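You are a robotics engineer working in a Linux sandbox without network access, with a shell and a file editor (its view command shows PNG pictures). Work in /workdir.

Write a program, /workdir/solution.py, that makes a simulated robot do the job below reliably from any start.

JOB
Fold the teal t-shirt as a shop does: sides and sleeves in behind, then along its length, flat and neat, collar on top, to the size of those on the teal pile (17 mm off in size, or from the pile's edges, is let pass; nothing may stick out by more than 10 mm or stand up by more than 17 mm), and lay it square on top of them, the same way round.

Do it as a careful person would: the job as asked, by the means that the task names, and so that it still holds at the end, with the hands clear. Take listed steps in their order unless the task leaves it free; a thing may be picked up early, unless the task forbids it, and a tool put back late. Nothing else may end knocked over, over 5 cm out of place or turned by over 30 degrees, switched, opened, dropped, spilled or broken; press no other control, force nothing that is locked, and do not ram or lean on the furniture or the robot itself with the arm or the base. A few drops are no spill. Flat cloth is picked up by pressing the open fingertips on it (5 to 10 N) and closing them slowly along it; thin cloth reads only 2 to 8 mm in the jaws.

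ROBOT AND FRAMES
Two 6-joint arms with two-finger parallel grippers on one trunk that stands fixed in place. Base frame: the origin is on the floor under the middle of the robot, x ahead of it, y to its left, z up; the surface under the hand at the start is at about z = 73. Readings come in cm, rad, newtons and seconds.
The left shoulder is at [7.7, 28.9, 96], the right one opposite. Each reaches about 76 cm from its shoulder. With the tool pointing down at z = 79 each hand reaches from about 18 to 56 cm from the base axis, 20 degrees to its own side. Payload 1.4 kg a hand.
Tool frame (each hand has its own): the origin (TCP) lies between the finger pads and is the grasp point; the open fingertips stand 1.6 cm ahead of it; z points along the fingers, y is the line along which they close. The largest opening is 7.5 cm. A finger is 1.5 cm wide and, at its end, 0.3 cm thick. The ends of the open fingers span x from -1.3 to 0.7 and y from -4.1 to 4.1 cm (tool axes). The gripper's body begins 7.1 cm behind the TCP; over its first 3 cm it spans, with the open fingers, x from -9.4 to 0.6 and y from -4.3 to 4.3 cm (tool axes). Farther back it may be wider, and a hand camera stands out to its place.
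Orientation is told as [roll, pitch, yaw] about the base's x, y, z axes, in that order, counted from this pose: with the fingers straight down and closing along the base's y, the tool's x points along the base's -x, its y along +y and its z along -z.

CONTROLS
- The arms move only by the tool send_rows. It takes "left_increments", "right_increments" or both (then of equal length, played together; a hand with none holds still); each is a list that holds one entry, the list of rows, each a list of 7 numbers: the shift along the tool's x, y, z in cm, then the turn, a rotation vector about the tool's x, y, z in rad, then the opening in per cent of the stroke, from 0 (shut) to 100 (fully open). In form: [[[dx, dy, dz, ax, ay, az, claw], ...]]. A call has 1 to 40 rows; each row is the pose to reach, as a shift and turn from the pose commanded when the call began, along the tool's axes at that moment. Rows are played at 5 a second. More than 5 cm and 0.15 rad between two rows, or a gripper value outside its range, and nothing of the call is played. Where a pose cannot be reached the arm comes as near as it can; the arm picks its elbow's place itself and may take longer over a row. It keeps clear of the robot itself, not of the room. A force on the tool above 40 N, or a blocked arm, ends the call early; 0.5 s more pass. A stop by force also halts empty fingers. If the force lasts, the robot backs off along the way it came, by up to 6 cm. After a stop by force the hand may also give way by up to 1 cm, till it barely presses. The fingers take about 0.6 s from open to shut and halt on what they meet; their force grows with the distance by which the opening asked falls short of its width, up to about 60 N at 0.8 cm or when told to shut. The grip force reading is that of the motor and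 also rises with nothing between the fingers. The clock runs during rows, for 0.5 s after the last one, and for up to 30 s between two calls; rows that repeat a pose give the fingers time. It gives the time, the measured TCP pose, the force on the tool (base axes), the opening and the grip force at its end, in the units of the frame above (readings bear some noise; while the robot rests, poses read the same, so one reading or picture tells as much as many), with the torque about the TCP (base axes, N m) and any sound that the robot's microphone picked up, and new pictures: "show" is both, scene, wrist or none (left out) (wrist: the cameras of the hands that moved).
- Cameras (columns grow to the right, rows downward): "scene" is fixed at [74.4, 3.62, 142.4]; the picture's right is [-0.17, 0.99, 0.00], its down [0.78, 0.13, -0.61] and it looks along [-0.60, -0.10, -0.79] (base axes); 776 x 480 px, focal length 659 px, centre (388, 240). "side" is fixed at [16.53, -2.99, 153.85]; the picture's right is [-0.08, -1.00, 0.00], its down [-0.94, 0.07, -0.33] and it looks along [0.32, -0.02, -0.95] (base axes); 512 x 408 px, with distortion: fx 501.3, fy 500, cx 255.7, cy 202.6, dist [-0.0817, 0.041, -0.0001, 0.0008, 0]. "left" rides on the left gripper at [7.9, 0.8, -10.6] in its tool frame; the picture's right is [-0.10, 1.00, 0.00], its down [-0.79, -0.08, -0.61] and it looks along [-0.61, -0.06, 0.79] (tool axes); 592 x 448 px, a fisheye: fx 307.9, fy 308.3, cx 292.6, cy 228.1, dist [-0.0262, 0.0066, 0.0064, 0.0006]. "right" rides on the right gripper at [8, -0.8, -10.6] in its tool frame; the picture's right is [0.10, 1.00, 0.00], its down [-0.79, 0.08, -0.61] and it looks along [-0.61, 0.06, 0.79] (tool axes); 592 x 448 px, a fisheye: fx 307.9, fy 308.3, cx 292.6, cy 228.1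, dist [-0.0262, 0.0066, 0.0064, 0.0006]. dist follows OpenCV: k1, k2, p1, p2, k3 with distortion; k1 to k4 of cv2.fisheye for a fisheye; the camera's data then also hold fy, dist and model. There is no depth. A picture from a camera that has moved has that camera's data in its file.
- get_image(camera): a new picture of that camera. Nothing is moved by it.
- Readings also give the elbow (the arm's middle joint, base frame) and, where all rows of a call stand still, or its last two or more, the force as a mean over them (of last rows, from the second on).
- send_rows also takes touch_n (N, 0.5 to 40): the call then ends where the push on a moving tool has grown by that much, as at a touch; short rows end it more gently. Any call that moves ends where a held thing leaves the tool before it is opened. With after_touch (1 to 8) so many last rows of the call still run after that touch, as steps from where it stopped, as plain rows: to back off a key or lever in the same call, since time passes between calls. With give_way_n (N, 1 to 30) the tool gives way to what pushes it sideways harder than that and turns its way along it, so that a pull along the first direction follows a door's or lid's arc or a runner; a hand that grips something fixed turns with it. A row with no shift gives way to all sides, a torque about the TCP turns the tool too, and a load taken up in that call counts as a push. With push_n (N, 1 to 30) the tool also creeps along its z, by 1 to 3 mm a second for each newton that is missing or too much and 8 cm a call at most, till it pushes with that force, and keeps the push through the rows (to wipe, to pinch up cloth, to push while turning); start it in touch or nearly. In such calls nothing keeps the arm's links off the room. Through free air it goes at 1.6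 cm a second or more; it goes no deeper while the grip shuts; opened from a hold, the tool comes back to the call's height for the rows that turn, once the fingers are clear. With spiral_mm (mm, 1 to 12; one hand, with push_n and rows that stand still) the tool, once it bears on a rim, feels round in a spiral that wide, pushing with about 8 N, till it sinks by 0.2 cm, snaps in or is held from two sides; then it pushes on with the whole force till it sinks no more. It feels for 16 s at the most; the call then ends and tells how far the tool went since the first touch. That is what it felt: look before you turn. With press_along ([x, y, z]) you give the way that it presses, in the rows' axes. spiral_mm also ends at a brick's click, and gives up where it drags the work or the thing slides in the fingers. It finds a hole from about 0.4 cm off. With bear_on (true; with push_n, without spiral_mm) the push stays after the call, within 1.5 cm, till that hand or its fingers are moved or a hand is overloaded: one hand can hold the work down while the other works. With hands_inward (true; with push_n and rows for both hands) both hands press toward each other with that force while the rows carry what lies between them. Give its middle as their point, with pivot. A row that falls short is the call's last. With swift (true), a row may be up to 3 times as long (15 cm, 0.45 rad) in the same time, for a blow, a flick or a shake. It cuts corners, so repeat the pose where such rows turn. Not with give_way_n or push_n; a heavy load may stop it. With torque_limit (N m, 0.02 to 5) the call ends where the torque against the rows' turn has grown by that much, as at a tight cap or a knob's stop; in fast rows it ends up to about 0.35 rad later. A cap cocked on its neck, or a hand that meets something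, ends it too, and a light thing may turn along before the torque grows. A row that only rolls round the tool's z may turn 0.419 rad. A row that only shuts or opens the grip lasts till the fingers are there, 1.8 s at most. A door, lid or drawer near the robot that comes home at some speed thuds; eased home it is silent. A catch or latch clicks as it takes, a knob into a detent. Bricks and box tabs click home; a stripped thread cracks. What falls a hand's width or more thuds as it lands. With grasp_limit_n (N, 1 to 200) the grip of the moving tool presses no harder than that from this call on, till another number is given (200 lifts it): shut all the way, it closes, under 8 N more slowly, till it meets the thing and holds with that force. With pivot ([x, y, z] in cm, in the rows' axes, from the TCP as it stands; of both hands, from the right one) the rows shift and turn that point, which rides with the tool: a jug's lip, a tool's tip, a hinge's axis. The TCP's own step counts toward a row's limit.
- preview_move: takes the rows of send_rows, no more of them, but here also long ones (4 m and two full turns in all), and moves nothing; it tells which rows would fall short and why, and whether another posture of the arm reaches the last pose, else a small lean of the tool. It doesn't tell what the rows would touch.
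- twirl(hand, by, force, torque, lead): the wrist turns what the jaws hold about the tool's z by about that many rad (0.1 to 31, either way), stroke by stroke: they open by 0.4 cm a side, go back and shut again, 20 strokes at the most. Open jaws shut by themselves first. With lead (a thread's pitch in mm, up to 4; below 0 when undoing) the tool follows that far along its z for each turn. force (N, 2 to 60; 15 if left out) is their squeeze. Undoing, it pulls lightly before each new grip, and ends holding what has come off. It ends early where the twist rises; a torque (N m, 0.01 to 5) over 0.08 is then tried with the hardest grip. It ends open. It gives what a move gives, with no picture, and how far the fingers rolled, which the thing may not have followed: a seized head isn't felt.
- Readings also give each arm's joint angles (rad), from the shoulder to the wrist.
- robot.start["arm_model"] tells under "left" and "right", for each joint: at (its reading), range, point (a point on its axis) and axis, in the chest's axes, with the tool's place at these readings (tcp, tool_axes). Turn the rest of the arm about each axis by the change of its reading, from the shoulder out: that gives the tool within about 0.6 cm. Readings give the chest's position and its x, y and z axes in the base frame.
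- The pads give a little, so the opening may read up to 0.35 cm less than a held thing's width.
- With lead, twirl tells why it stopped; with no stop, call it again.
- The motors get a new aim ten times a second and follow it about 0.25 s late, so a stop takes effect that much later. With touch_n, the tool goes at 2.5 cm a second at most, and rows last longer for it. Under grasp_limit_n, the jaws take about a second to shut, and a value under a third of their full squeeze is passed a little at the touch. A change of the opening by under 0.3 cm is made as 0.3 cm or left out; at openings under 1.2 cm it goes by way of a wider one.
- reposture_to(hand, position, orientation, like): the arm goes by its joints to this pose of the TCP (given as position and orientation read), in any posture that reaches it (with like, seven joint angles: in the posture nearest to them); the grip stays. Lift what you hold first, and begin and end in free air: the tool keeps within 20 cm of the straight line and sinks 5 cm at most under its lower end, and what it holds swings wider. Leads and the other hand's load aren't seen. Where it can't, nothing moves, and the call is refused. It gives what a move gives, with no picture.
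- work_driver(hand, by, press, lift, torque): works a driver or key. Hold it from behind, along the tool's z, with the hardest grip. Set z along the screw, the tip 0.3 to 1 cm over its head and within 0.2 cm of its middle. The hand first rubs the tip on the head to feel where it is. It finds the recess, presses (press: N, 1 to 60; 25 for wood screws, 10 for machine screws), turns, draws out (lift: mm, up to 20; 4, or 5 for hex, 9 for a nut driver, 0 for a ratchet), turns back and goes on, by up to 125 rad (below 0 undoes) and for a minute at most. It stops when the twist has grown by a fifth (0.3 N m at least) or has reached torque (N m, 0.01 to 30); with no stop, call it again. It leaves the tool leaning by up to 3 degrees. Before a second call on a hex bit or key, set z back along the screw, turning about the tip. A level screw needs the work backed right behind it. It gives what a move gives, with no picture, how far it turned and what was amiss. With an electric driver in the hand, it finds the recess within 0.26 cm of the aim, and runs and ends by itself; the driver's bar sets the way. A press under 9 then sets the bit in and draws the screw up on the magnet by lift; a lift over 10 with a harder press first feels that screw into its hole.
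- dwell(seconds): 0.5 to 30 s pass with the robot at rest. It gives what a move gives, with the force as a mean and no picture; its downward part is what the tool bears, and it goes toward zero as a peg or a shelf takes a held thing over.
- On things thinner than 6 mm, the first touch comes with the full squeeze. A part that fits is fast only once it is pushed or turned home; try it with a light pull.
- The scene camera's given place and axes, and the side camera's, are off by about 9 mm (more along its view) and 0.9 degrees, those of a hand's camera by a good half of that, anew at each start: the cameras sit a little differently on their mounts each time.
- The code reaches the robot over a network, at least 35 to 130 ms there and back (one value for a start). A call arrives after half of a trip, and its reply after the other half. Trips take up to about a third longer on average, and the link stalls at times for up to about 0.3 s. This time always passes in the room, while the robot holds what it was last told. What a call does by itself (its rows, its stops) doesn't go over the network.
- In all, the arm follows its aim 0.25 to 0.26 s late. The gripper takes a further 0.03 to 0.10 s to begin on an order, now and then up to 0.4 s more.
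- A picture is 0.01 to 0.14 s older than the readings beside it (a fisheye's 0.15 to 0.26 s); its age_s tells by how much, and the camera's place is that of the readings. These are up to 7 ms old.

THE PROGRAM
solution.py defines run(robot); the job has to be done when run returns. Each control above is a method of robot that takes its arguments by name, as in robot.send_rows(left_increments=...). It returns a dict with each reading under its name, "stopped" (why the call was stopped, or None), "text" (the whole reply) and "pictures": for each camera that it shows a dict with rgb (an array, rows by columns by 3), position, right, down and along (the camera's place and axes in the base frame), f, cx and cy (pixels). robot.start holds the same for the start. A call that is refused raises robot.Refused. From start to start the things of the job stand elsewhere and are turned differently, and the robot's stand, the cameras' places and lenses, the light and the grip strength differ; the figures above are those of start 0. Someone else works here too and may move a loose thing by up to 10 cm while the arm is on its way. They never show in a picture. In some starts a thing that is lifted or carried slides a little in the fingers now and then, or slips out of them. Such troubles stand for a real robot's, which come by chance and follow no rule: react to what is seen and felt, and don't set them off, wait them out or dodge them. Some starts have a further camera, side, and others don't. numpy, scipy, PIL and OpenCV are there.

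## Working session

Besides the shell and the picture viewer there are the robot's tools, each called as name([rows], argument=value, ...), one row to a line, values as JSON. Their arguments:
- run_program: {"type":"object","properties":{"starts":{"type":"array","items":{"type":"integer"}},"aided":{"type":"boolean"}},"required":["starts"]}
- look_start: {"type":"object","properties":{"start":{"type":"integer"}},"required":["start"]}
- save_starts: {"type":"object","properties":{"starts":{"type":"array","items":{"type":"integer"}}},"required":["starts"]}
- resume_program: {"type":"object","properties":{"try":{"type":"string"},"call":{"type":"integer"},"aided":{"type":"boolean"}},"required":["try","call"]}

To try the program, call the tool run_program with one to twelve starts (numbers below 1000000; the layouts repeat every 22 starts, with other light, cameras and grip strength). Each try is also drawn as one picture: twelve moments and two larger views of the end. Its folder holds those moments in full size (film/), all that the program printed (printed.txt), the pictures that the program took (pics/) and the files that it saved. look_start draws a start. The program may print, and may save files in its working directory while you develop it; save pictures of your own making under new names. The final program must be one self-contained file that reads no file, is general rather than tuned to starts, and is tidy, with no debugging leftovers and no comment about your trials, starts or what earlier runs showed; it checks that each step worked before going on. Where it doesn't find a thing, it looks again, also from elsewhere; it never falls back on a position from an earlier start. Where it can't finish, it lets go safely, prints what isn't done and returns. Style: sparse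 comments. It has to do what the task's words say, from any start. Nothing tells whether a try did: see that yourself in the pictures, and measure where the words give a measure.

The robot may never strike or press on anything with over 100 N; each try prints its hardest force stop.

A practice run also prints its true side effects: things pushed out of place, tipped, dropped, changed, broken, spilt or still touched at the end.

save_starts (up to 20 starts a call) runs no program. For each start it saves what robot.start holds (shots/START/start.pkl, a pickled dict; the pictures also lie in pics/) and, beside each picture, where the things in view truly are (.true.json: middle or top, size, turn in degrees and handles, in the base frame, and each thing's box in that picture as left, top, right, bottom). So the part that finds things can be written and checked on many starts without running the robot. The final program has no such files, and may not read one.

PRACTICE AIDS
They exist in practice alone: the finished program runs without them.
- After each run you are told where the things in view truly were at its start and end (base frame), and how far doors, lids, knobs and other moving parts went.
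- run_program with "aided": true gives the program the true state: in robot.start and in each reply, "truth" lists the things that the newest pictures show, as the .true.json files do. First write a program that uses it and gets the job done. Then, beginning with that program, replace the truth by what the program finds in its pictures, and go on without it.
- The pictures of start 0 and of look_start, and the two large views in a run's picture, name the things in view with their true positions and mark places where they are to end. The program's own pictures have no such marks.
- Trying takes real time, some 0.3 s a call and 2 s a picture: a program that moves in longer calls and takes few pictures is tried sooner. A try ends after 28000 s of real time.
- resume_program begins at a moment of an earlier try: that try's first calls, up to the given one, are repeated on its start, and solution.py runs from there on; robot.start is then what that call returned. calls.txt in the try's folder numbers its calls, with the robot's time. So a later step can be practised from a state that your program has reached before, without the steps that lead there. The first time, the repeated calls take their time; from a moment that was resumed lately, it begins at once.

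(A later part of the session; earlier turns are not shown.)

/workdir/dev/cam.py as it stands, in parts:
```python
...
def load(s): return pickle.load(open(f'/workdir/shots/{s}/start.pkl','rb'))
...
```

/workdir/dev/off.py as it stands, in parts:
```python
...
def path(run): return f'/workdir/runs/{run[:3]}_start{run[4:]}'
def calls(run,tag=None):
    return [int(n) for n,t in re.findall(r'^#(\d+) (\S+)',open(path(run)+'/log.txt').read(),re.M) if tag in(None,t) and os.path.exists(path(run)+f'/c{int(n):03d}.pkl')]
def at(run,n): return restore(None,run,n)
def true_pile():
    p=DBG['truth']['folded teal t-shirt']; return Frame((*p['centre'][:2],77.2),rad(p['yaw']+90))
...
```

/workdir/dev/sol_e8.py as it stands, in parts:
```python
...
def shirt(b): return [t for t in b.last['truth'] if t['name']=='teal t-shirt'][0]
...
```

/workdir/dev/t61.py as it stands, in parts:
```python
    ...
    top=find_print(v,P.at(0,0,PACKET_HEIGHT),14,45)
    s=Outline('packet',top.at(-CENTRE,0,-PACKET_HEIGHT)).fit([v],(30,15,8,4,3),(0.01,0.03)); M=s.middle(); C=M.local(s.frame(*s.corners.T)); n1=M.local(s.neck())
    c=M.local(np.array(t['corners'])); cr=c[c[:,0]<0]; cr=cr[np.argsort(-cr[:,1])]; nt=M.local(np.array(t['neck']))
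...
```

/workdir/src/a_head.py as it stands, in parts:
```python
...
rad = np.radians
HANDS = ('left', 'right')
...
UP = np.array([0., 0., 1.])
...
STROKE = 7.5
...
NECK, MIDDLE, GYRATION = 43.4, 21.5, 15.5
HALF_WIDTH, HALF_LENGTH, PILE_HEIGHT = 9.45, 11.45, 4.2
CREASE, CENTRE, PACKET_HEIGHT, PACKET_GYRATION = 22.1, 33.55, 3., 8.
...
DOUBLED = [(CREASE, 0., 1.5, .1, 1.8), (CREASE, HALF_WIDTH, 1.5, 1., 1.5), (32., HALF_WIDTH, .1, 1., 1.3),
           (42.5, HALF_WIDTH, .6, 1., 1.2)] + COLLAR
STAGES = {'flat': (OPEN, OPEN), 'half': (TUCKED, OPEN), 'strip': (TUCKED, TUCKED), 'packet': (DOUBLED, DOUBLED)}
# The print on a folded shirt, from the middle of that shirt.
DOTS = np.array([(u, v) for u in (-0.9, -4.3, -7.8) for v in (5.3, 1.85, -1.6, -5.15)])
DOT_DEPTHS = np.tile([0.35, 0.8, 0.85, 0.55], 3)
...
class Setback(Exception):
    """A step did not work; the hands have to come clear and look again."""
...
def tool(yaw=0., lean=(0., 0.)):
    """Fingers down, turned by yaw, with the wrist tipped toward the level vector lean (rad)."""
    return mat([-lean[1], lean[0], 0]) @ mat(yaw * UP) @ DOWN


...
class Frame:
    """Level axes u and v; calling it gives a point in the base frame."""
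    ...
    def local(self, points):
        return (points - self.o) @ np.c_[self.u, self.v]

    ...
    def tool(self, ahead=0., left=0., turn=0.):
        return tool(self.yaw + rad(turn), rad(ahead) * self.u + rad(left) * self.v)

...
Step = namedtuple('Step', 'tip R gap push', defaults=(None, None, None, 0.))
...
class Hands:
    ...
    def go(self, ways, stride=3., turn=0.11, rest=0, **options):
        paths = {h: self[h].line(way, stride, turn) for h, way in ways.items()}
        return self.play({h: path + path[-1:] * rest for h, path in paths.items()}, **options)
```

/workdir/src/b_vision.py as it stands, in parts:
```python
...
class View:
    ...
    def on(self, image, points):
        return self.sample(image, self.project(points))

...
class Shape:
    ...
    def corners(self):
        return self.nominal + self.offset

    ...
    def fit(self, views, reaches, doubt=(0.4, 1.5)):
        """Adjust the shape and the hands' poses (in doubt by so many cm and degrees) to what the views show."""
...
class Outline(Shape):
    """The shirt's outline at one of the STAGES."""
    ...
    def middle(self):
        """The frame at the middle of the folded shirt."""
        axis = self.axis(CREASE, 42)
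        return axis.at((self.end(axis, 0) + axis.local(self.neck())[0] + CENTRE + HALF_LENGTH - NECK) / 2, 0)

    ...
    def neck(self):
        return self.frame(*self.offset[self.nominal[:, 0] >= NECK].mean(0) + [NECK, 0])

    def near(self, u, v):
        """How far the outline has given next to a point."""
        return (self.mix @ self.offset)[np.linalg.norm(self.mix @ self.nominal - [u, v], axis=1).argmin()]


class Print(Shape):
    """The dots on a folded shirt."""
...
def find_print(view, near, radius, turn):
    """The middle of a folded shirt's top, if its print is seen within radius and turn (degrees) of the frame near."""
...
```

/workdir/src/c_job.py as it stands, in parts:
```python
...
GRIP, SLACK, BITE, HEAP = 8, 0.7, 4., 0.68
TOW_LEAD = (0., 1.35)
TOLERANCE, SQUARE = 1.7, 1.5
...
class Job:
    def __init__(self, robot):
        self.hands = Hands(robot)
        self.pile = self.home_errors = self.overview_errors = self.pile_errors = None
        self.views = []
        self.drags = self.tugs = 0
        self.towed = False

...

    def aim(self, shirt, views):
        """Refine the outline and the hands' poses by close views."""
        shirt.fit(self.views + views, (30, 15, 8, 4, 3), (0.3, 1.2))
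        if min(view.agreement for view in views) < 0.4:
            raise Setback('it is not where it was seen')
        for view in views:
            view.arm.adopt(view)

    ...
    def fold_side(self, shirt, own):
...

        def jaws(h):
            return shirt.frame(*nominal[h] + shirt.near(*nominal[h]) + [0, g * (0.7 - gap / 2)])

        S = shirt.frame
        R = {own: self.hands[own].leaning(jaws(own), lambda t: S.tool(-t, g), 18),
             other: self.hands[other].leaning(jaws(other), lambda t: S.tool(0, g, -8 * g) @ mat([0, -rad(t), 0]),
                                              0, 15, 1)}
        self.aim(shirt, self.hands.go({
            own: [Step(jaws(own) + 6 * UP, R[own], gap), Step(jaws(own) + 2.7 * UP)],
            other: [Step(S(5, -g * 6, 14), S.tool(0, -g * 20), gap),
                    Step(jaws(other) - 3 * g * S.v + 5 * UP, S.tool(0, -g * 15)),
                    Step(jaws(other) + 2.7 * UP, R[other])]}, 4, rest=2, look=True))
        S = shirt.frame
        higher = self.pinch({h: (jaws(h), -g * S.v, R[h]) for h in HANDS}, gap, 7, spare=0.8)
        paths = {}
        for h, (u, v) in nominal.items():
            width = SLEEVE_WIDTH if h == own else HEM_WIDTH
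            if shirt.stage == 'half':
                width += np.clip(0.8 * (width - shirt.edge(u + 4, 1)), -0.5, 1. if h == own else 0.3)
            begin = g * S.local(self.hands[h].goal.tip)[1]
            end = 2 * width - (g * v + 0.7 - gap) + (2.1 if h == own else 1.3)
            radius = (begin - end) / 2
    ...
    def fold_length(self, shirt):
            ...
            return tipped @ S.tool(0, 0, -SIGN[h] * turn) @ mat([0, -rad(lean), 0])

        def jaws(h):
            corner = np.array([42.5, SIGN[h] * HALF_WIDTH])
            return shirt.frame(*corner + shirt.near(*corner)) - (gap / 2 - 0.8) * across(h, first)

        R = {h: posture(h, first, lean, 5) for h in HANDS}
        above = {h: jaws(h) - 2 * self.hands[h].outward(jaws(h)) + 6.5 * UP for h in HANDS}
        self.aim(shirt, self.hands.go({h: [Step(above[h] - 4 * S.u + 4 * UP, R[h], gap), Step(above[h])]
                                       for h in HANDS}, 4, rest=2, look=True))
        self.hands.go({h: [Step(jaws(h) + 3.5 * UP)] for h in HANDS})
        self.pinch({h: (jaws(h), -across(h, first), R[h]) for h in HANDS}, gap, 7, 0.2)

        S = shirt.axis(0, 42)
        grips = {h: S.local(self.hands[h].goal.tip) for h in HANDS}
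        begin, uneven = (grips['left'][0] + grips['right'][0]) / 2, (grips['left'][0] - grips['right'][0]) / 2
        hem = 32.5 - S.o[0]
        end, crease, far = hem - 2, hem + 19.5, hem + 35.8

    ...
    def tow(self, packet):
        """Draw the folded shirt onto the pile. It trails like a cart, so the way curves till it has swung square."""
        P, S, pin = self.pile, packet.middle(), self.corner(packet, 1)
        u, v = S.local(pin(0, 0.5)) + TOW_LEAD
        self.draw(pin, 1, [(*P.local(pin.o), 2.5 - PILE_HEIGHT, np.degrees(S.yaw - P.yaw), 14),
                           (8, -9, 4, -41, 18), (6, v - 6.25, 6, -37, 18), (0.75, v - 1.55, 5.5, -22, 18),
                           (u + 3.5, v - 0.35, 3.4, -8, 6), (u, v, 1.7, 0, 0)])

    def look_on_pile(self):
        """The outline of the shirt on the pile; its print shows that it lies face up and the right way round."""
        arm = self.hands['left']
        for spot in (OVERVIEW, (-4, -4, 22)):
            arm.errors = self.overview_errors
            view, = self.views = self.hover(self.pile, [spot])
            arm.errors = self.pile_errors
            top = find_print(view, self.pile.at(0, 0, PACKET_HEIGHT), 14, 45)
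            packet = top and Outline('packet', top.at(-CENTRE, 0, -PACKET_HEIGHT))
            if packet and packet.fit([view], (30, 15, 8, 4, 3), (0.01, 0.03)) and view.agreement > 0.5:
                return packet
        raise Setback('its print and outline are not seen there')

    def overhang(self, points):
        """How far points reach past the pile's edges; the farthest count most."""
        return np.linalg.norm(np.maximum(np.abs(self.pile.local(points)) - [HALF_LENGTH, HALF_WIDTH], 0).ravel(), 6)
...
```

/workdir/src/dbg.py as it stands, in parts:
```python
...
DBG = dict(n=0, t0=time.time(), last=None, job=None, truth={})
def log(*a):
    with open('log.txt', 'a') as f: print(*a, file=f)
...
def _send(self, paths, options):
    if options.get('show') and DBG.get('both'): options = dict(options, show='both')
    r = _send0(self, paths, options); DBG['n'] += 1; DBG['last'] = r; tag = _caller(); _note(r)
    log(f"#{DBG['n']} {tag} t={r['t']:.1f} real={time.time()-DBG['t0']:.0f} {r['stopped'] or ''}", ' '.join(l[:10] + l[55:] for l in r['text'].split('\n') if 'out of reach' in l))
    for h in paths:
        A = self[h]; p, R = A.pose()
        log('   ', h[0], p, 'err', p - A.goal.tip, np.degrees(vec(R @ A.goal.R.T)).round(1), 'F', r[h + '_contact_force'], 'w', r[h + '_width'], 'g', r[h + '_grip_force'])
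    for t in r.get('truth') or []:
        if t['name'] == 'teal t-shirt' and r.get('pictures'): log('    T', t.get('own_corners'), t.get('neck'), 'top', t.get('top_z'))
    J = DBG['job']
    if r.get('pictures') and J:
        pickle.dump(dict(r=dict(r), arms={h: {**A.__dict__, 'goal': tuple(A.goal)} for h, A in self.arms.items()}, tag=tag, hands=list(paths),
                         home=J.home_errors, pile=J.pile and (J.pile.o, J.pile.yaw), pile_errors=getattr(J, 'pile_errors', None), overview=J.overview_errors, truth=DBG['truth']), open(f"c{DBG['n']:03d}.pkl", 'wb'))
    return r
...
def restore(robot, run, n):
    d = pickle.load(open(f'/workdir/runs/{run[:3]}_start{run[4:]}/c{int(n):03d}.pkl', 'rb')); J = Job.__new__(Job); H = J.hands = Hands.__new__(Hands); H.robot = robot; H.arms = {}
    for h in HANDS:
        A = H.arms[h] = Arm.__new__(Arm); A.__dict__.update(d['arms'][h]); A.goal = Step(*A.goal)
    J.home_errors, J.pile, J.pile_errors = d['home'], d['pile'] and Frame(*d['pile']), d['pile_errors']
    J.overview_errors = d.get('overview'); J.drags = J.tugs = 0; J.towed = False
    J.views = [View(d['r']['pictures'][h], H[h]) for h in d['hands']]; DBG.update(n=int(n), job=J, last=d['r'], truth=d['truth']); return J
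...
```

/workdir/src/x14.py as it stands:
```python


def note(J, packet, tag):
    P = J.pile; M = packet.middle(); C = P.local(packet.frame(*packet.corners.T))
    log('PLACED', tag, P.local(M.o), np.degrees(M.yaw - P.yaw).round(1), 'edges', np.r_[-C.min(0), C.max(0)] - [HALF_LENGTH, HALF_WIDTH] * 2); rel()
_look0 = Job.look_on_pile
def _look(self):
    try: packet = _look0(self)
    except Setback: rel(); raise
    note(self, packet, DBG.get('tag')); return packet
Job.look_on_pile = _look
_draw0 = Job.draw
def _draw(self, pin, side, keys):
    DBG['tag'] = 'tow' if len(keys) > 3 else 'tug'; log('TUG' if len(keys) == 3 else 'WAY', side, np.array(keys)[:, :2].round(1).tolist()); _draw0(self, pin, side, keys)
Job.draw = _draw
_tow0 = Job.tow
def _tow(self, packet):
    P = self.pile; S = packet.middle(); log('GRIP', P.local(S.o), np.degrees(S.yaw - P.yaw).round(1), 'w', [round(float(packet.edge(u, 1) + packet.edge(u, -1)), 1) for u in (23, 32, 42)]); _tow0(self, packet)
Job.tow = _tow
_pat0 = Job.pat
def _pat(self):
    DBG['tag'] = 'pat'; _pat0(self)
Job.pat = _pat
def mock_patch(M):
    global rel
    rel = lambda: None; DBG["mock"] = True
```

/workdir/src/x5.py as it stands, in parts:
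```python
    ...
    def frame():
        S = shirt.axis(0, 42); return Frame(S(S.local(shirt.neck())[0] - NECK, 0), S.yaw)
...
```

```bash
cd /workdir; sed -i 's/^    s=Outline/    if not top: continue\n    s=Outline/' dev/t61.py; python3 dev/t61.py 037,038,039
```

```text
037_286  beside [21.4 22.1 21.4] pile [22.2 21.9 20.7] true [20.9 20.8] neck err 0.1 neck u 10.5 crease on pile [-10.8 -11.4 -11.1] v est [ 8.4 -8.7] true [ 8.4 -8.8]
037_290  beside [21.4 22.1 21.3] pile [22.2 21.8 21.1] true [20.4 21.1] neck err -0.0 neck u 10.1 crease on pile [-11.2 -11.7 -11.8] v est [ 9.  -9.5] true [ 8.8 -9.5]
037_292  beside [19.9 21.5 21.6] pile [20.9 21.7 21.9] true [20.7 22.5] neck err 1.0 neck u 9.0 crease on pile [-10.4 -12.4 -13.8] v est [ 8.2 -8.6] true [ 8.4 -8.1]
037_293  beside [21.1 22.4 22. ] pile [21.8 21.7 21.5] true [21.4 20.9] neck err -0.4 neck u 8.9 crease on pile [-12.3 -12.8 -13.1] v est [ 9.4 -9.5] true [ 8.3 -9.2]
037_295  beside [23.1 23.4 22.7] pile [22.9 22.8 22.9] true [22.2 22.8] neck err -0.1 neck u 10.3 crease on pile [-12.1 -12.6 -13.1] v est [ 8.7 -9.2] true [ 9. -8.]
037_296  beside [21.8 22.2 21.1] pile [22.6 22.5 20.9] true [21.7 20.9] neck err -0.1 neck u 10.4 crease on pile [-11.1 -12.  -11.4] v est [ 9.3 -9.7] true [  8.3 -10.1]
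037_297  beside [22.6 23.  22.4] pile [22.7 22.8 22.1] true [22.2 22.4] neck err 0.7 neck u 10.0 crease on pile [-11.9 -12.7 -12.7] v est [ 8.9 -8.6] true [ 8.  -9.1]
037_298  beside [21.8 23.  22.9] pile [22.4 22.4 21.7] true [22.5 21.8] neck err 0.3 neck u 9.4 crease on pile [-12.2 -12.9 -13.1] v est [ 9.1 -9.2] true [ 8.1 -9.3]
037_301  beside [22.1 22.6 21.9] pile [21.7 22.2 21.8] true [21.7 22.1] neck err 0.2 neck u 9.5 crease on pile [-11.5 -12.7 -12.9] v est [ 9.5 -9.4] true [ 9.8 -8.6]
037_302  beside [21.7 22.2 22. ] pile [21.9 21.8 21.9] true [20.8 21.8] neck err -0.3 neck u 9.2 crease on pile [-12.3 -12.6 -13.1] v est [ 9.  -8.9] true [ 9.2 -7.9]
037_306  beside [22.4 22.3 21.4] pile [22.  21.6 21. ] true [21.4 20.6] neck err -0.4 neck u 9.7 crease on pile [-12.2 -12.  -11.4] v est [ 9.  -8.8] true [ 8.4 -9.1]
038_2    beside [22.2 22.8 22.5] pile [22.7 22.1 21.5] true [22.2 21.3] neck err -0.7 neck u 10.9 crease on pile [-11.4 -11.2 -11.1] v est [ 8.9 -8.9] true [ 8.  -8.3]
038_128  beside [21.1 21.1 20.9] pile [22.4 23.3 22.7] true [20.7 20. ] neck err -0.2 neck u 12.1 crease on pile [-10.5 -11.2 -10.4] v est [ 8.5 -8. ] true [ 7.3 -9.1]
038_129  beside [20.5 21.  20. ] pile [21.4 22.2 21.7] true [20.5 20.4] neck err 0.6 neck u 10.7 crease on pile [-10.9 -11.5 -10.7] v est [ 9.1 -9.3] true [ 9.  -9.2]
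038_272  beside [23.9 23.7 22.8] pile [23.5 22.9 22.8] true [22.6 22.8] neck err -0.2 neck u 10.2 crease on pile [-13.1 -12.7 -12.8] v est [ 9.2 -9.2] true [ 8.7 -9. ]
038_286  beside [22.3 22.2 21.2] pile [21.9 21.9 20.9] true [21.7 21. ] neck err -0.3 neck u 9.9 crease on pile [-11.1 -11.9 -11.8] v est [ 9. -9.] true [ 8.3 -9. ]
038_289  beside [22.3 22.2 22. ] pile [21.7 21.4 21.1] true [21.1 20.9] neck err -0.4 neck u 9.4 crease on pile [-11.8 -12.  -12.2] v est [ 8.4 -8.3] true [ 8.3 -8.2]
038_290  beside [21.8 22.1 21.8] pile [21.9 22.5 21.5] true [22.  21.6] neck err -0.1 neck u 10.7 crease on pile [-10.8 -11.8 -11.2] v est [ 9.2 -8.9] true [ 8.6 -8.9]
038_292  beside [20.9 21.9 20.8] pile [22.1 22.5 21.4] true [21.5 21.2] neck err 0.6 neck u 10.6 crease on pile [-11.  -11.9 -11.3] v est [ 8.7 -8.9] true [ 9.1 -8.4]
038_295  beside [21.2 22.3 22.1] pile [21.3 22.1 21.7] true [20.6 21.5] neck err -0.3 neck u 11.0 crease on pile [-10.2 -11.1 -10.8] v est [ 9.3 -9.6] true [10.  -8.6]
038_296  beside [21.6 22.1 21.2] pile [23.1 23.4 22.1] true [21.  20.5] neck err -0.0 neck u 11.2 crease on pile [-11.2 -12.2 -11.3] v est [ 9.  -9.1] true [ 8.4 -9.8]
038_297  beside [21.5 22.4 21.2] pile [21.8 22.2 21.2] true [20.9 21.3] neck err 0.5 neck u 10.2 crease on pile [-11.2 -12.  -11.4] v est [ 9.1 -9. ] true [ 8.6 -8.5]
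038_306  beside [21.9 22.2 21.7] pile [21.7 22.  21.4] true [21.4 21.2] neck err -0.5 neck u 10.5 crease on pile [-11.2 -11.5 -11. ] v est [ 9.3 -9.1] true [ 8.2 -9.4]
039_72   beside [21.  22.2 21.3] pile [21.1 22.6 21. ] true [21.8 21.7] neck err -0.1 neck u 10.5 crease on pile [ -9.6 -12.1 -11.4] v est [ 9.5 -9.4] true [ 9.2 -8.2]
039_77   beside [21.8 22.5 21.1] pile [22.4 22.4 21.4] true [21.3 21.3] neck err 0.7 neck u 10.0 crease on pile [-12.1 -12.4 -11.7] v est [ 8.8 -8.6] true [ 8.2 -8.5]
039_124  beside [22.9 23.1 22.6] pile [22.5 22.9 22.2] true [22.4 22.3] neck err -0.3 neck u 11.0 crease on pile [-11.4 -11.9 -11.3] v est [ 8.9 -8.9] true [ 8.5 -8.9]
039_128  beside [20.3 20.9 20.4] pile [20.8 22.8 20.6] true [20.6 20.1] neck err -0.0 neck u 11.4 crease on pile [ -7.5 -11.2 -10.6] v est [ 9.3 -9.4] true [  7.5 -10. ]
039_129  beside [21.4 21.8 21. ] pile [21.7 22.2 21.3] true [20.3 20.8] neck err 0.3 neck u 10.5 crease on pile [-11.3 -11.7 -10.7] v est [ 8.7 -8.9] true [ 8.9 -8.3]
039_272  beside [22.6 23.1 23.1] pile [22.4 22.5 22.4] true [21.7 22.2] neck err -0.3 neck u 10.5 crease on pile [-11.6 -11.9 -12.1] v est [ 8.6 -8.2] true [ 8.  -8.2]
039_283  beside [22.  22.7 22.2] pile [22.9 23.2 22.6] true [22.4 22.1] neck err -0.2 neck u 10.9 crease on pile [-11.1 -12.2 -12.3] v est [ 9. -8.] true [ 8.4 -8. ]
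039_286  beside [21.4 22.  21.9] pile [22.5 23.  21.8] true [21.6 21.6] neck err 0.1 neck u 11.4 crease on pile [-10.7 -11.5 -10.7] v est [ 9. -9.] true [ 8.4 -9. ]
039_290  beside [21.5 22.3 21.4] pile [21.7 22.8 22.2] true [21.6 20.6] neck err -0.1 neck u 10.9 crease on pile [-10.9 -11.9 -11.3] v est [ 8.8 -8.6] true [ 7.8 -8.4]
039_292  beside [20.7 21.8 21. ] pile [23.1 23.1 21.6] true [22.5 21.2] neck err 1.3 neck u 11.1 crease on pile [-11.2 -12.  -11.1] v est [ 8.5 -8.6] true [ 8.8 -8. ]
039_295  beside [20.6 21.5 21.8] pile [21.2 21.3 21.1] true [21.1 21. ] neck err -0.4 neck u 10.2 crease on pile [-10.6 -11.2 -11.3] v est [ 9.3 -9.2] true [ 8.9 -8.6]
039_296  beside [20.8 21.7 21.5] pile [23.5 23.7 22.1] true [20.9 20.8] neck err -0.2 neck u 11.5 crease on pile [-11.3 -12.2 -11.3] v est [ 9.2 -9.3] true [ 7.7 -9.9]
```

```bash
cd /workdir; cat > dev/t62.py <<'E'
exec(open('/workdir/dev/off.py').read())
rows=[]
for run in sum((runs(r) for r in sys.argv[1].split(',')),[]):
    T=open(path(run)+'/log.txt').read(); tw=[int(n) for n in re.findall(r'^#(\d+) (?:tow|draw)',T,re.M)]
    if not tw: continue
    hs=calls(run,'hover'); b=[n for n in hs if n<tw[0]][-2:]; a=[n for n in hs if n>tw[0]]
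    if not a: continue
    for n in a[:-1] or a:
        J=at(run,n); t=DBG['truth']['teal t-shirt']; Q=true_pile(); P=J.pile; v=J.views[0]
        top=find_print(v,P.at(0,0,PACKET_HEIGHT),14,45)
        if not top: continue
        D=Print(top).fit([v],(8,4,2),(0.01,0.03)); F=D.frame; ag=v.agreement
        s=Outline('packet',top.at(-CENTRE,0,-PACKET_HEIGHT)).fit([v],(30,15,8,4,3),(0.01,0.03)); M=s.middle()
        nt=np.array(t['neck']); 
        d=pickle.load(open(path(run)+f'/c{b[0]:03d}.pkl','rb')); p=d['truth']['folded teal t-shirt']; Q=Frame((*p['centre'][:2],77.2),rad(p['yaw']+90))
        nq=Q.local(nt); e1=P.local(F(NECK-CENTRE,0))-nq; e2=P.local(s.neck())-nq; e0=P.local(top(NECK-CENTRE,0))-nq
        c=Q.local(np.array(t['corners'])); cr=c[c[:,0]<0]; sh=c[c[:,0]>0]; yaw=np.degrees(np.arctan2(sh[:,1].mean()-cr[:,1].mean(),20.4))
        r=[*e0,*e1,*e2,np.degrees(F.yaw-P.yaw)-yaw,np.degrees(M.yaw-P.yaw)-yaw]; rows.append(r)
        print(run.ljust(8),n,'ag %.2f'%ag,'true neck',nq.round(1),'yaw %.1f'%yaw,np.round(r,1),flush=True)
rows=np.array(rows); print(np.median(rows,0),rows.std(0),1.48*np.median(abs(rows-np.median(rows,0)),0))
E
python3 dev/t62.py 037,038,039
```

```text
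037_286  60 ag 1.00 true neck [10.3 -2.3] yaw -4.3 [ 0.4  0.   0.6  1.3  0.1  0.1  2.6 -1.9]
037_289  66 ag 1.00 true neck [10.1  1.5] yaw 1.4 [-0.1 -0.5  0.2  0.5 -0.5 -0.6  2.1 -2. ]
037_290  64 ag 1.00 true neck [10.1 -2.5] yaw -5.0 [-0.1  0.9  0.1  1.3 -0.   0.2  2.9 -0.6]
037_292  70 ag 1.00 true neck [ 8.7 -2.4] yaw -4.9 [ 0.2 -0.5  0.2 -0.3  0.3 -0.8 -2.9 -3.1]
037_293  61 ag 1.00 true neck [ 9.1 -1.3] yaw -0.4 [-0.1 -0.   0.2  0.4 -0.3 -0.4 -1.4 -2.9]
037_295  81 ag 1.00 true neck [10.1 -1.1] yaw -1.3 [ 0.2  0.5  0.3  0.7  0.1 -0.3  1.6 -1.6]
037_296  68 ag 1.00 true neck [10.6 -2. ] yaw -4.4 [-0.3  0.9  0.1  0.6 -0.2 -0.3  0.4 -1.6]
037_297  62 ag 1.00 true neck [9.7 0.3] yaw -1.9 [ 0.3  0.2  0.5  0.5  0.3 -0.5  2.5 -2.9]
037_298  61 ag 1.00 true neck [9.3 0.3] yaw -1.7 [ 0.  -1.1  0.4 -0.3  0.1 -0.7 -1.2 -3.4]
037_301  61 ag 1.00 true neck [ 9.7 -0.1] yaw -1.8 [ 0.1 -0.9  0.3  0.4 -0.2 -0.6  0.5 -2.3]
037_302  62 ag 1.00 true neck [ 9.4 -1.1] yaw -1.7 [-0.1 -0.4  0.2  0.  -0.2 -0.1  0.5 -0.9]
037_306  63 ag 1.00 true neck [9.9 0.5] yaw 2.2 [ 0.1  0.5  0.2  1.  -0.2 -0.1  2.7 -2.8]
038_2    60 ag 1.00 true neck [11.3  0.1] yaw 0.4 [ 0.  -0.1  0.3  0.3 -0.4 -0.2  0.7 -3.2]
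038_128  62 ag 1.00 true neck [11.6  0.6] yaw 2.5 [ 1.1  0.3  1.   0.3  0.5  0.2  2.6 -1.2]
038_128  70 ag 1.00 true neck [11.   1.2] yaw 3.6 [ 0.6 -1.3  0.7 -0.2  0.6 -0.4  0.5 -2.1]
038_128  78 ag 1.00 true neck [10.3  1.9] yaw 5.3 [ 0.8  0.3  0.9 -0.1  0.8 -0.5  1.8 -1.4]
038_129  61 ag 1.00 true neck [9.8 0. ] yaw 3.6 [ 0.4  0.7  0.3  1.1  0.9  0.9  3.6 -1.7]
038_272  64 ag 1.00 true neck [10.3  0.7] yaw 2.3 [ 0.1  0.3  0.4  0.6 -0.  -0.6  2.3 -3.5]
038_286  60 ag 1.00 true neck [10.1 -2.3] yaw -2.9 [ 0.8  0.   0.9  0.4 -0.2 -0.1  1.  -2.4]
038_289  63 ag 1.00 true neck [9.5 0.3] yaw -2.4 [ 0.4 -0.3  0.4  0.8 -0.1 -0.2  3.5 -1.2]
038_290  65 ag 1.00 true neck [10.9 -0.6] yaw -1.5 [-0.2 -0.7  0.1  0.3 -0.2 -0.2  2.4 -1. ]
038_292  61 ag 1.00 true neck [10.5 -0.3] yaw -1.4 [-0.2 -0.3 -0.1 -0.2  0.1 -0.4  1.6 -1.5]
038_295  65 ag 1.00 true neck [11.1 -0.7] yaw 0.4 [ 0.3  0.5  0.3  0.5 -0.1 -0.1 -1.1 -0.7]
038_296  67 ag 1.00 true neck [11.3 -1.9] yaw -2.1 [-0.   1.4 -0.   1.  -0.1  0.2  0.3 -1.2]
038_296  75 ag 1.00 true neck [10.8 -1. ] yaw -0.5 [ 0.1  0.4  0.1  1.   0.3 -0.1  1.7 -0.7]
038_296  83 ag 1.00 true neck [10.3 -0.7] yaw -0.1 [ 0.1  1.2  0.1  1.   0.3 -0.1  1.6 -0.7]
038_297  61 ag 1.00 true neck [10.1  0.5] yaw -2.4 [ 0.4 -0.2  0.4  0.2  0.1 -0.6  3.9 -0.2]
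038_306  62 ag 1.00 true neck [10.8  1. ] yaw 1.6 [-0.2 -0.3  0.   0.6 -0.4 -0.1  1.4 -1.8]
039_72   61 ag 1.00 true neck [11.1 -0.6] yaw -3.0 [ 0.  -1.2  0.3  0.1 -0.6  0.2  1.2 -2.5]
039_77   62 ag 1.00 true neck [ 9.7 -0.6] yaw -7.5 [ 0.8  0.5  0.7  0.1  0.3 -0.2  2.7  5.4]
039_124  60 ag 1.00 true neck [11.4 -0.8] yaw 0.9 [ 0.1 -0.   0.1  0.1 -0.4 -0.1 -0.7 -1.7]
039_128  61 ag 1.00 true neck [10.6 -1.3] yaw -7.9 [ 0.9 -0.4  1.   0.4  0.8 -0.6  1.5 -2.3]
039_128  69 ag 1.00 true neck [ 9.4 -0.2] yaw 0.6 [ 1.2 -0.   1.1  1.   1.3 -0.2  3.4 -2. ]
039_128  77 ag 1.00 true neck [8.1 1.1] yaw 6.2 [ 0.8  1.   0.8  1.2  1.7 -0.7  3.4 -2.3]
039_129  61 ag 1.00 true neck [9.8 1.2] yaw 1.1 [ 0.5  0.7  0.5  0.5  0.6  0.   4.  -0.4]
039_272  64 ag 1.00 true neck [10.7  1. ] yaw -0.3 [ 0.3 -0.1  0.3  0.4 -0.2 -0.3  1.9 -1.4]
039_283  62 ag 1.00 true neck [10.7 -1.2] yaw 0.1 [ 0.5  1.5  0.4  1.2  0.1  0.1 -1.2 -5. ]
039_286  60 ag 1.00 true neck [11.2 -1.2] yaw -0.8 [ 0.3 -0.3  0.5  0.2  0.2  0.7 -3.7 -1.5]
039_286  68 ag 1.00 true neck [10.4 -0.3] yaw 3.7 [ 0.6  0.1  0.5  0.4  0.4  0.3 -3.3 -1.7]
039_290  64 ag 1.00 true neck [11.1  0.7] yaw 3.1 [ 0.5  0.3  0.4  0.8 -0.2 -0.3  0.7 -2.6]
039_292  70 ag 1.00 true neck [10.6 -0.2] yaw -1.3 [ 0.2 -0.   0.5  0.3  0.6 -0.7  2.7 -3.3]
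039_292  78 ag 1.00 true neck [9.8 0.9] yaw 4.8 [ 0.6  0.5  0.5  0.7  0.5 -0.3  2.1 -1.8]
039_292  86 ag 1.00 true neck [9.3 0.2] yaw 1.7 [ 0.4 -0.6  0.4 -0.4  0.5 -0.1 -0.9 -0.9]
039_295  64 ag 1.00 true neck [10.4 -0. ] yaw -0.1 [ 0.4 -0.1  0.5  0.1 -0.3 -0.8  1.4 -2. ]
039_296  67 ag 1.00 true neck [11.7 -1.7] yaw -2.3 [ 0.6  0.6  0.6  0.5 -0.3  0.4 -0.8 -2.3]
039_296  75 ag 1.00 true neck [11.8 -1.6] yaw -2.0 [ 0.6  0.5  0.5  0.7 -0.6  0.1 -0.7 -2.8]
039_296  83 ag 1.00 true neck [11.8 -1.6] yaw -3.2 [ 0.6  0.5  0.5  0.7 -0.1  0.4  0.6 -1.1]
[ 0.28  0.02  0.41  0.45  0.08 -0.18  1.48 -1.76] [0.35 0.64 0.27 0.44 0.47 0.37 1.86 1.42] [0.36 0.64 0.24 0.43 0.43 0.36 1.66 0.98]
```

```bash
cd /workdir; for f in a_head b_vision c_job; do cp src/$f.py dev/${f}_039.py; done; python3 - <<'E'
import re
p='src/c_job.py'; s=open(p).read()
def rep(a,b,n=1):
    global s
    assert s.count(a)==n,(a,s.count(a)); s=s.replace(a,b)
rep('''    def aim(self, shirt, views):
        """Refine the outline and the hands' poses by close views."""
        shirt.fit(self.views + views, (30, 15, 8, 4, 3), (0.3, 1.2))
''','''    def aim(self, shirt, views, reaches, doubt):
        """Refine the outline and the hands' poses by close views."""
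        shirt.fit(self.views + views, reaches, doubt)
''')
rep('''        self.aim(shirt, self.hands.go({
            own: [Step(jaws(own) + 6 * UP, R[own], gap), Step(jaws(own) + 2.7 * UP)],
            other: [Step(S(5, -g * 6, 14), S.tool(0, -g * 20), gap),
                    Step(jaws(other) - 3 * g * S.v + 5 * UP, S.tool(0, -g * 15)),
                    Step(jaws(other) + 2.7 * UP, R[other])]}, 4, rest=2, look=True))
''','''        views = self.hands.go({own: [Step(jaws(own) + 6 * UP, R[own], STROKE), Step(jaws(own) + 2.7 * UP)],
                               other: [Step(S(5, -g * 6, 14), S.tool(0, -g * 20), STROKE),
                                       Step(jaws(other) - 3 * g * S.v + 5 * UP, S.tool(0, -g * 15)),
                                       Step(jaws(other) + 2.7 * UP, R[other])]}, 4, rest=2, look=True)
        self.aim(shirt, views, (50, 30, 15, 8, 4, 3), (0.6, 1.5))
''')
rep("gap, 7, spare=0.8)","gap, 7, spare=0.4)")
rep('''        self.aim(shirt, self.hands.go({h: [Step(above[h] - 4 * S.u + 4 * UP, R[h], gap), Step(above[h])]
                                       for h in HANDS}, 4, rest=2, look=True))
''','''        views = self.hands.go({h: [Step(above[h] - 4 * S.u + 4 * UP, R[h], gap), Step(above[h])] for h in HANDS},
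                              4, rest=2, look=True)
        self.aim(shirt, views, (30, 15, 8, 4, 3), (0.3, 1.2))
''')
rep("TOW_LEAD = (0., 1.35)","TOW_LEAD = (-0.2, 1.2)")
rep("self.overview_errors = self.pile_errors = None","self.overview_errors = self.pile_errors = self.lengths = None")
rep('''        u, v = S.local(pin(0, 0.5)) + TOW_LEAD
''','''        u, v = S.local(pin(0, 0.5)) + TOW_LEAD
        self.lengths = packet.lengths()
''')
rep('''view.agreement > 0.5:
                return packet
        raise Setback('its print''','''view.agreement > 0.5:
                # Behind a shirt that lies too far ahead, the edge in sight is the pile's; the crease is farther on.
                bare = self.pile.local(packet.frame(*packet.corners[NEAR_END].T))[:, 0] > -HALF_LENGTH - 1
                packet.offset[NEAR_END, 0] += bare * np.maximum(packet.lengths() - self.lengths - 0.5, 0)
                return packet
        raise Setback('its print''')
open(p,'w').write(s)
p='src/b_vision.py'; s=open(p).read()
rep('''    def near(self, u, v):
''','''    def lengths(self):
        """How far the corners of the folded shirt's near end lie behind the neck."""
        return (self.neck() - self.frame(*self.corners[NEAR_END].T)) @ self.middle().u

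    def near(self, u, v):
''')
open(p,'w').write(s)
p='src/a_head.py'; s=open(p).read()
rep("""'packet': (DOUBLED, DOUBLED)}
""","""'packet': (DOUBLED, DOUBLED)}
NEAR_END = [1, 0, -1]
""")
open(p,'w').write(s)
p='src/dbg.py'; s=open(p).read()
rep("J.towed = False","J.towed = False; J.lengths = d.get('lengths')")
rep("overview=J.overview_errors,","overview=J.overview_errors, lengths=J.lengths,")
open(p,'w').write(s)
E
./mk.sh x14.py; python3 dev/mock2.py q 0 11 10 2>&1 | tail -8
```

```text
#68 draw t=165.0 gap 52.7 at 0/12 stand 15.7 elbow 28
PLACED tug [ 0.5 -1.5] 1.1 edges [-0.31  1.73  0.6  -1.32]
TUG 1 [[-8.6, 5.3], [-9.2, 6.2], [-9.8, 7.1]]
#76 draw t=181.8 gap 52.7 at 0/12 stand 15.7 elbow 28
PLACED tug [ 0.5 -1.5] 1.1 edges [-0.31  1.73  0.6  -1.32]
TUG 1 [[-8.6, 5.3], [-9.2, 6.2], [-9.8, 7.1]]
#84 draw t=198.6 gap 52.7 at 0/12 stand 15.7 elbow 28
PLACED pat [ 0.5 -1.5] 1.1 edges [-0.31  1.73  0.6  -1.32]
```

run_program(starts=[283,292,129,128,296,72,290,319,313,323,327,329], aided=true)

```text
start 283: the program ran to its end; ended at 200 s after 72 calls; force stops 0; side effects: none; picture: runs/041_start283/film.png
truly, at the start (base frame, cm): teal t-shirt middle [43.3, -3.4, 73.2], its own corners (two of the hem, then the upper outer ends) [[17.4, -15.3, 73.2], [23.7, 17.3, 73.2], [59.4, 19.2, 73.3], [49.8, -30.4, 73.3]], the middle of its top edge [63.2, -7.3, 73.2], 100% lying open; folded teal t-shirt middle [34.0, 49.2, 76.1], turned -59.0 degrees; folded teal t-shirt middle [35.2, 48.7, 74.0], turned -62.0 degrees
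truly, at the end (base frame, cm): teal t-shirt middle [32.6, 49.4, 78.4], its own corners (two of the hem, then the upper outer ends) [[39.2, 54.5, 78.4], [41.1, 50.6, 78.4], [32.0, 55.8, 78.9], [31.0, 48.6, 77.7]], the middle of its top edge [42.5, 56.0, 77.9], 28% lying open; folded teal t-shirt middle [33.9, 49.2, 76.1], turned -59.0 degrees; folded teal t-shirt middle [35.2, 48.7, 74.0], turned -62.0 degrees
The shirt is folded and lies on the pile.

start 292: the program ran to its end; ended at 230 s after 87 calls; force stops 0; side effects: none; picture: runs/041_start292/film.png
truly, at the start (base frame, cm): teal t-shirt middle [50.6, 0.9, 73.2], its own corners (two of the hem, then the upper outer ends) [[25.8, -13.2, 73.2], [29.3, 19.9, 73.2], [64.7, 24.8, 73.3], [59.4, -25.4, 73.3]], the middle of its top edge [70.8, -1.2, 73.2], 100% lying open; folded teal t-shirt middle [46.9, 41.3, 76.1], turned -78.0 degrees; folded teal t-shirt middle [48.3, 41.4, 74.0], turned -80.0 degrees
truly, at the end (base frame, cm): teal t-shirt middle [44.6, 40.6, 78.3], its own corners (two of the hem, then the upper outer ends) [[53.6, 42.4, 78.1], [54.6, 39.0, 78.0], [46.1, 43.4, 78.0], [37.0, 44.7, 78.0]], the middle of its top edge [54.8, 44.5, 77.7], 28% lying open; folded teal t-shirt middle [47.0, 41.3, 76.1], turned -77.0 degrees; folded teal t-shirt middle [48.3, 41.4, 74.0], turned -80.0 degrees
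The shirt is folded and lies on the pile.

start 129: the program ran to its end; ended at 197 s after 71 calls; force stops 0; side effects: none; picture: runs/041_start129/film.png
truly, at the start (base frame, cm): teal t-shirt middle [43.3, -3.4, 73.2], its own corners (two of the hem, then the upper outer ends) [[17.4, -15.3, 73.2], [23.7, 17.3, 73.2], [59.4, 19.2, 73.3], [49.8, -30.4, 73.3]], the middle of its top edge [63.2, -7.3, 73.2], 100% lying open; folded teal t-shirt middle [34.0, 49.2, 76.1], turned -59.0 degrees; folded teal t-shirt middle [35.2, 48.7, 74.0], turned -62.0 degrees
truly, at the end (base frame, cm): teal t-shirt middle [33.0, 48.9, 78.3], its own corners (two of the hem, then the upper outer ends) [[40.0, 53.6, 78.0], [42.6, 49.3, 78.0], [33.1, 52.1, 78.5], [32.6, 49.3, 77.7]], the middle of its top edge [42.5, 55.1, 77.3], 30% lying open; folded teal t-shirt middle [33.9, 49.2, 76.1], turned -59.0 degrees; folded teal t-shirt middle [35.2, 48.7, 74.0], turned -62.0 degrees
The shirt is folded and lies on the pile.

start 128: the program ran to its end; ended at 229 s after 79 calls; force stops 0; side effects: none; picture: runs/041_start128/film.png
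truly, at the start (base frame, cm): teal t-shirt middle [42.9, 5.2, 73.2], its own corners (two of the hem, then the upper outer ends) [[17.8, -8.3, 73.2], [22.1, 24.7, 73.2], [57.5, 28.8, 73.3], [51.0, -21.3, 73.3]], the middle of its top edge [63.0, 2.6, 73.2], 100% lying open; folded teal t-shirt middle [43.5, 47.5, 76.1], turned -119.0 degrees; folded teal t-shirt middle [43.8, 46.8, 74.0], turned -122.0 degrees
truly, at the end (base frame, cm): teal t-shirt middle [41.6, 48.2, 78.3], its own corners (two of the hem, then the upper outer ends) [[51.5, 45.9, 78.5], [48.0, 40.9, 78.0], [46.6, 51.4, 79.6], [40.0, 51.9, 78.2]], the middle of its top edge [52.0, 45.2, 78.7], 28% lying open; folded teal t-shirt middle [43.5, 47.6, 76.1], turned -119.0 degrees; folded teal t-shirt middle [43.8, 46.8, 74.0], turned -122.0 degrees
The shirt is folded and lies on the pile.

start 296: the program ran to its end; ended at 220 s after 77 calls; force stops 0; side effects: none; picture: runs/041_start296/film.png
truly, at the start (base frame, cm): teal t-shirt middle [42.4, 9.3, 73.2], its own corners (two of the hem, then the upper outer ends) [[16.7, -3.1, 73.2], [22.5, 29.7, 73.2], [58.1, 32.2, 73.3], [49.4, -17.5, 73.3]], the middle of its top edge [62.4, 5.8, 73.2], 100% lying open; folded teal t-shirt middle [40.6, 59.8, 76.1], turned -88.0 degrees; folded teal t-shirt middle [41.7, 59.1, 74.0], turned -91.0 degrees
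truly, at the end (base frame, cm): teal t-shirt middle [40.9, 59.2, 78.4], its own corners (two of the hem, then the upper outer ends) [[49.2, 58.7, 78.2], [49.6, 56.8, 78.4], [43.3, 63.8, 79.4], [42.5, 65.0, 78.2]], the middle of its top edge [51.7, 58.7, 77.2], 27% lying open
The shirt is folded and lies on the pile.

start 72: the program ran to its end; ended at 212 s after 80 calls; force stops 0; side effects: none; picture: runs/041_start72/film.png
truly, at the start (base frame, cm): teal t-shirt middle [50.6, 0.9, 73.2], its own corners (two of the hem, then the upper outer ends) [[25.8, -13.2, 73.2], [29.3, 19.9, 73.2], [64.7, 24.8, 73.3], [59.4, -25.4, 73.3]], the middle of its top edge [70.8, -1.2, 73.2], 100% lying open; folded teal t-shirt middle [46.9, 41.3, 76.1], turned -78.0 degrees; folded teal t-shirt middle [48.3, 41.4, 74.0], turned -80.0 degrees
truly, at the end (base frame, cm): teal t-shirt middle [45.3, 41.7, 78.3], its own corners (two of the hem, then the upper outer ends) [[53.3, 42.8, 78.1], [55.1, 40.9, 78.1], [47.0, 44.1, 78.3], [42.0, 43.9, 78.4]], the middle of its top edge [56.8, 43.7, 77.3], 28% lying open; folded teal t-shirt middle [46.9, 41.3, 76.1], turned -78.0 degrees; folded teal t-shirt middle [48.3, 41.4, 74.0], turned -80.0 degrees
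The shirt is folded and lies on the pile.

start 290: the program ran to its end; ended at 226 s after 84 calls; force stops 0; side effects: none; picture: runs/041_start290/film.png
truly, at the start (base frame, cm): teal t-shirt middle [43.4, 9.3, 73.2], its own corners (two of the hem, then the upper outer ends) [[17.3, -2.2, 73.2], [24.2, 30.3, 73.2], [59.8, 31.6, 73.3], [49.4, -17.8, 73.3]], the middle of its top edge [63.2, 5.1, 73.2], 100% lying open
truly, at the end (base frame, cm): teal t-shirt middle [39.3, 59.3, 78.4], its own corners (two of the hem, then the upper outer ends) [[47.7, 60.5, 78.6], [48.1, 58.9, 78.5], [40.2, 65.1, 79.5], [36.4, 63.5, 78.2]], the middle of its top edge [49.5, 63.5, 77.3], 28% lying open
The shirt is folded and lies on the pile.

start 319: the program ran to its end; ended at 190 s after 71 calls; force stops 0; side effects: none; picture: runs/041_start319/film.png
truly, at the start (base frame, cm): teal t-shirt middle [51.4, -2.6, 73.2], its own corners (two of the hem, then the upper outer ends) [[30.0, -21.4, 73.2], [26.8, 11.7, 73.2], [60.4, 23.6, 73.3], [65.3, -26.7, 73.3]], the middle of its top edge [71.6, -0.7, 73.2], 100% lying open; folded teal t-shirt middle [53.2, 46.5, 76.1], turned -75.0 degrees; folded teal t-shirt middle [54.5, 46.7, 74.0], turned -78.0 degrees
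truly, at the end (base frame, cm): teal t-shirt middle [51.4, 46.1, 78.4], its own corners (two of the hem, then the upper outer ends) [[59.4, 49.1, 78.1], [59.8, 46.5, 78.6], [53.6, 51.2, 79.0], [52.3, 47.0, 77.7]], the middle of its top edge [62.6, 47.6, 77.5], 26% lying open; folded teal t-shirt middle [52.5, 47.3, 76.1], turned -71.0 degrees; folded teal t-shirt middle [54.4, 46.8, 74.0], turned -77.0 degrees
The shirt is folded and lies on the pile.

start 313: the program ran to its end; ended at 217 s after 74 calls; force stops 0; side effects: none; picture: runs/041_start313/film.png
truly, at the start (base frame, cm): teal t-shirt middle [51.7, 5.4, 73.2], its own corners (two of the hem, then the upper outer ends) [[29.1, -11.9, 73.2], [28.1, 21.4, 73.2], [62.4, 31.0, 73.3], [63.9, -19.5, 73.3]], the middle of its top edge [72.0, 6.0, 73.2], 100% lying open; folded teal t-shirt middle [46.9, 44.9, 76.1], turned -119.0 degrees; folded teal t-shirt middle [47.2, 44.2, 74.0], turned -122.0 degrees
truly, at the end (base frame, cm): teal t-shirt middle [46.2, 44.9, 78.3], its own corners (two of the hem, then the upper outer ends) [[52.3, 39.8, 78.1], [51.9, 38.3, 78.0], [47.4, 45.5, 78.2], [45.5, 49.6, 78.1]], the middle of its top edge [56.8, 40.0, 77.3], 30% lying open; folded teal t-shirt middle [46.9, 45.0, 76.1], turned -119.0 degrees; folded teal t-shirt middle [47.2, 44.2, 74.0], turned -122.0 degrees
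Not done: the shirt lies on the pile, but a part of it sticks out

start 323: the program ran to its end; ended at 262 s after 95 calls; force stops 0; side effects: none; picture: runs/041_start323/film.png
truly, at the start (base frame, cm): teal t-shirt middle [43.4, -6.4, 73.2], its own corners (two of the hem, then the upper outer ends) [[19.3, -21.6, 73.2], [21.3, 11.6, 73.2], [56.5, 18.0, 73.3], [53.3, -32.3, 73.3]], the middle of its top edge [63.7, -7.7, 73.2], 100% lying open
truly, at the end (base frame, cm): teal t-shirt middle [46.2, 42.2, 78.2], its own corners (two of the hem, then the upper outer ends) [[53.6, 43.5, 78.1], [55.3, 39.8, 78.0], [46.2, 44.1, 78.6], [48.6, 43.3, 78.0]], the middle of its top edge [57.9, 43.4, 77.3], 30% lying open; folded teal t-shirt middle [49.3, 42.4, 76.1], turned -83.0 degrees; folded teal t-shirt middle [50.5, 42.4, 74.0], turned -84.0 degrees
The shirt is folded and lies on the pile.

start 327: the program ran to its end; ended at 238 s after 85 calls; force stops 0; side effects: none; picture: runs/041_start327/film.png
truly, at the start (base frame, cm): teal t-shirt middle [43.3, -3.4, 73.2], its own corners (two of the hem, then the upper outer ends) [[17.4, -15.3, 73.2], [23.7, 17.3, 73.2], [59.4, 19.2, 73.3], [49.8, -30.4, 73.3]], the middle of its top edge [63.2, -7.3, 73.2], 100% lying open; folded teal t-shirt middle [34.0, 49.2, 76.1], turned -59.0 degrees; folded teal t-shirt middle [35.2, 48.7, 74.0], turned -62.0 degrees
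truly, at the end (base frame, cm): teal t-shirt middle [33.0, 49.0, 78.4], its own corners (two of the hem, then the upper outer ends) [[39.4, 54.1, 78.2], [41.8, 51.0, 78.0], [33.5, 51.5, 78.3], [29.6, 49.4, 78.6]], the middle of its top edge [43.8, 54.4, 77.3], 29% lying open; folded teal t-shirt middle [33.9, 49.2, 76.1], turned -59.0 degrees; folded teal t-shirt middle [35.2, 48.7, 74.0], turned -62.0 degrees
The shirt is folded and lies on the pile.

start 329: the program ran to its end; ended at 204 s after 71 calls; force stops 0; side effects: none; picture: runs/041_start329/film.png
truly, at the start (base frame, cm): teal t-shirt middle [51.2, -4.0, 73.2], its own corners (two of the hem, then the upper outer ends) [[29.2, -22.1, 73.2], [27.0, 11.2, 73.2], [61.0, 22.0, 73.3], [64.3, -28.4, 73.3]], the middle of its top edge [71.4, -2.7, 73.2], 100% lying open; folded teal t-shirt middle [45.2, 46.9, 76.1], turned -111.0 degrees; folded teal t-shirt middle [45.8, 46.2, 74.0], turned -113.0 degrees
truly, at the end (base frame, cm): teal t-shirt middle [44.5, 46.2, 78.4], its own corners (two of the hem, then the upper outer ends) [[51.4, 43.2, 78.4], [50.3, 40.8, 78.4], [50.0, 49.6, 78.5], [46.6, 48.7, 78.0]], the middle of its top edge [55.3, 41.4, 77.1], 27% lying open; folded teal t-shirt middle [45.1, 47.2, 76.1], turned -109.0 degrees; folded teal t-shirt middle [45.8, 46.2, 74.0], turned -113.0 degrees
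The shirt is folded and lies on the pile.
```

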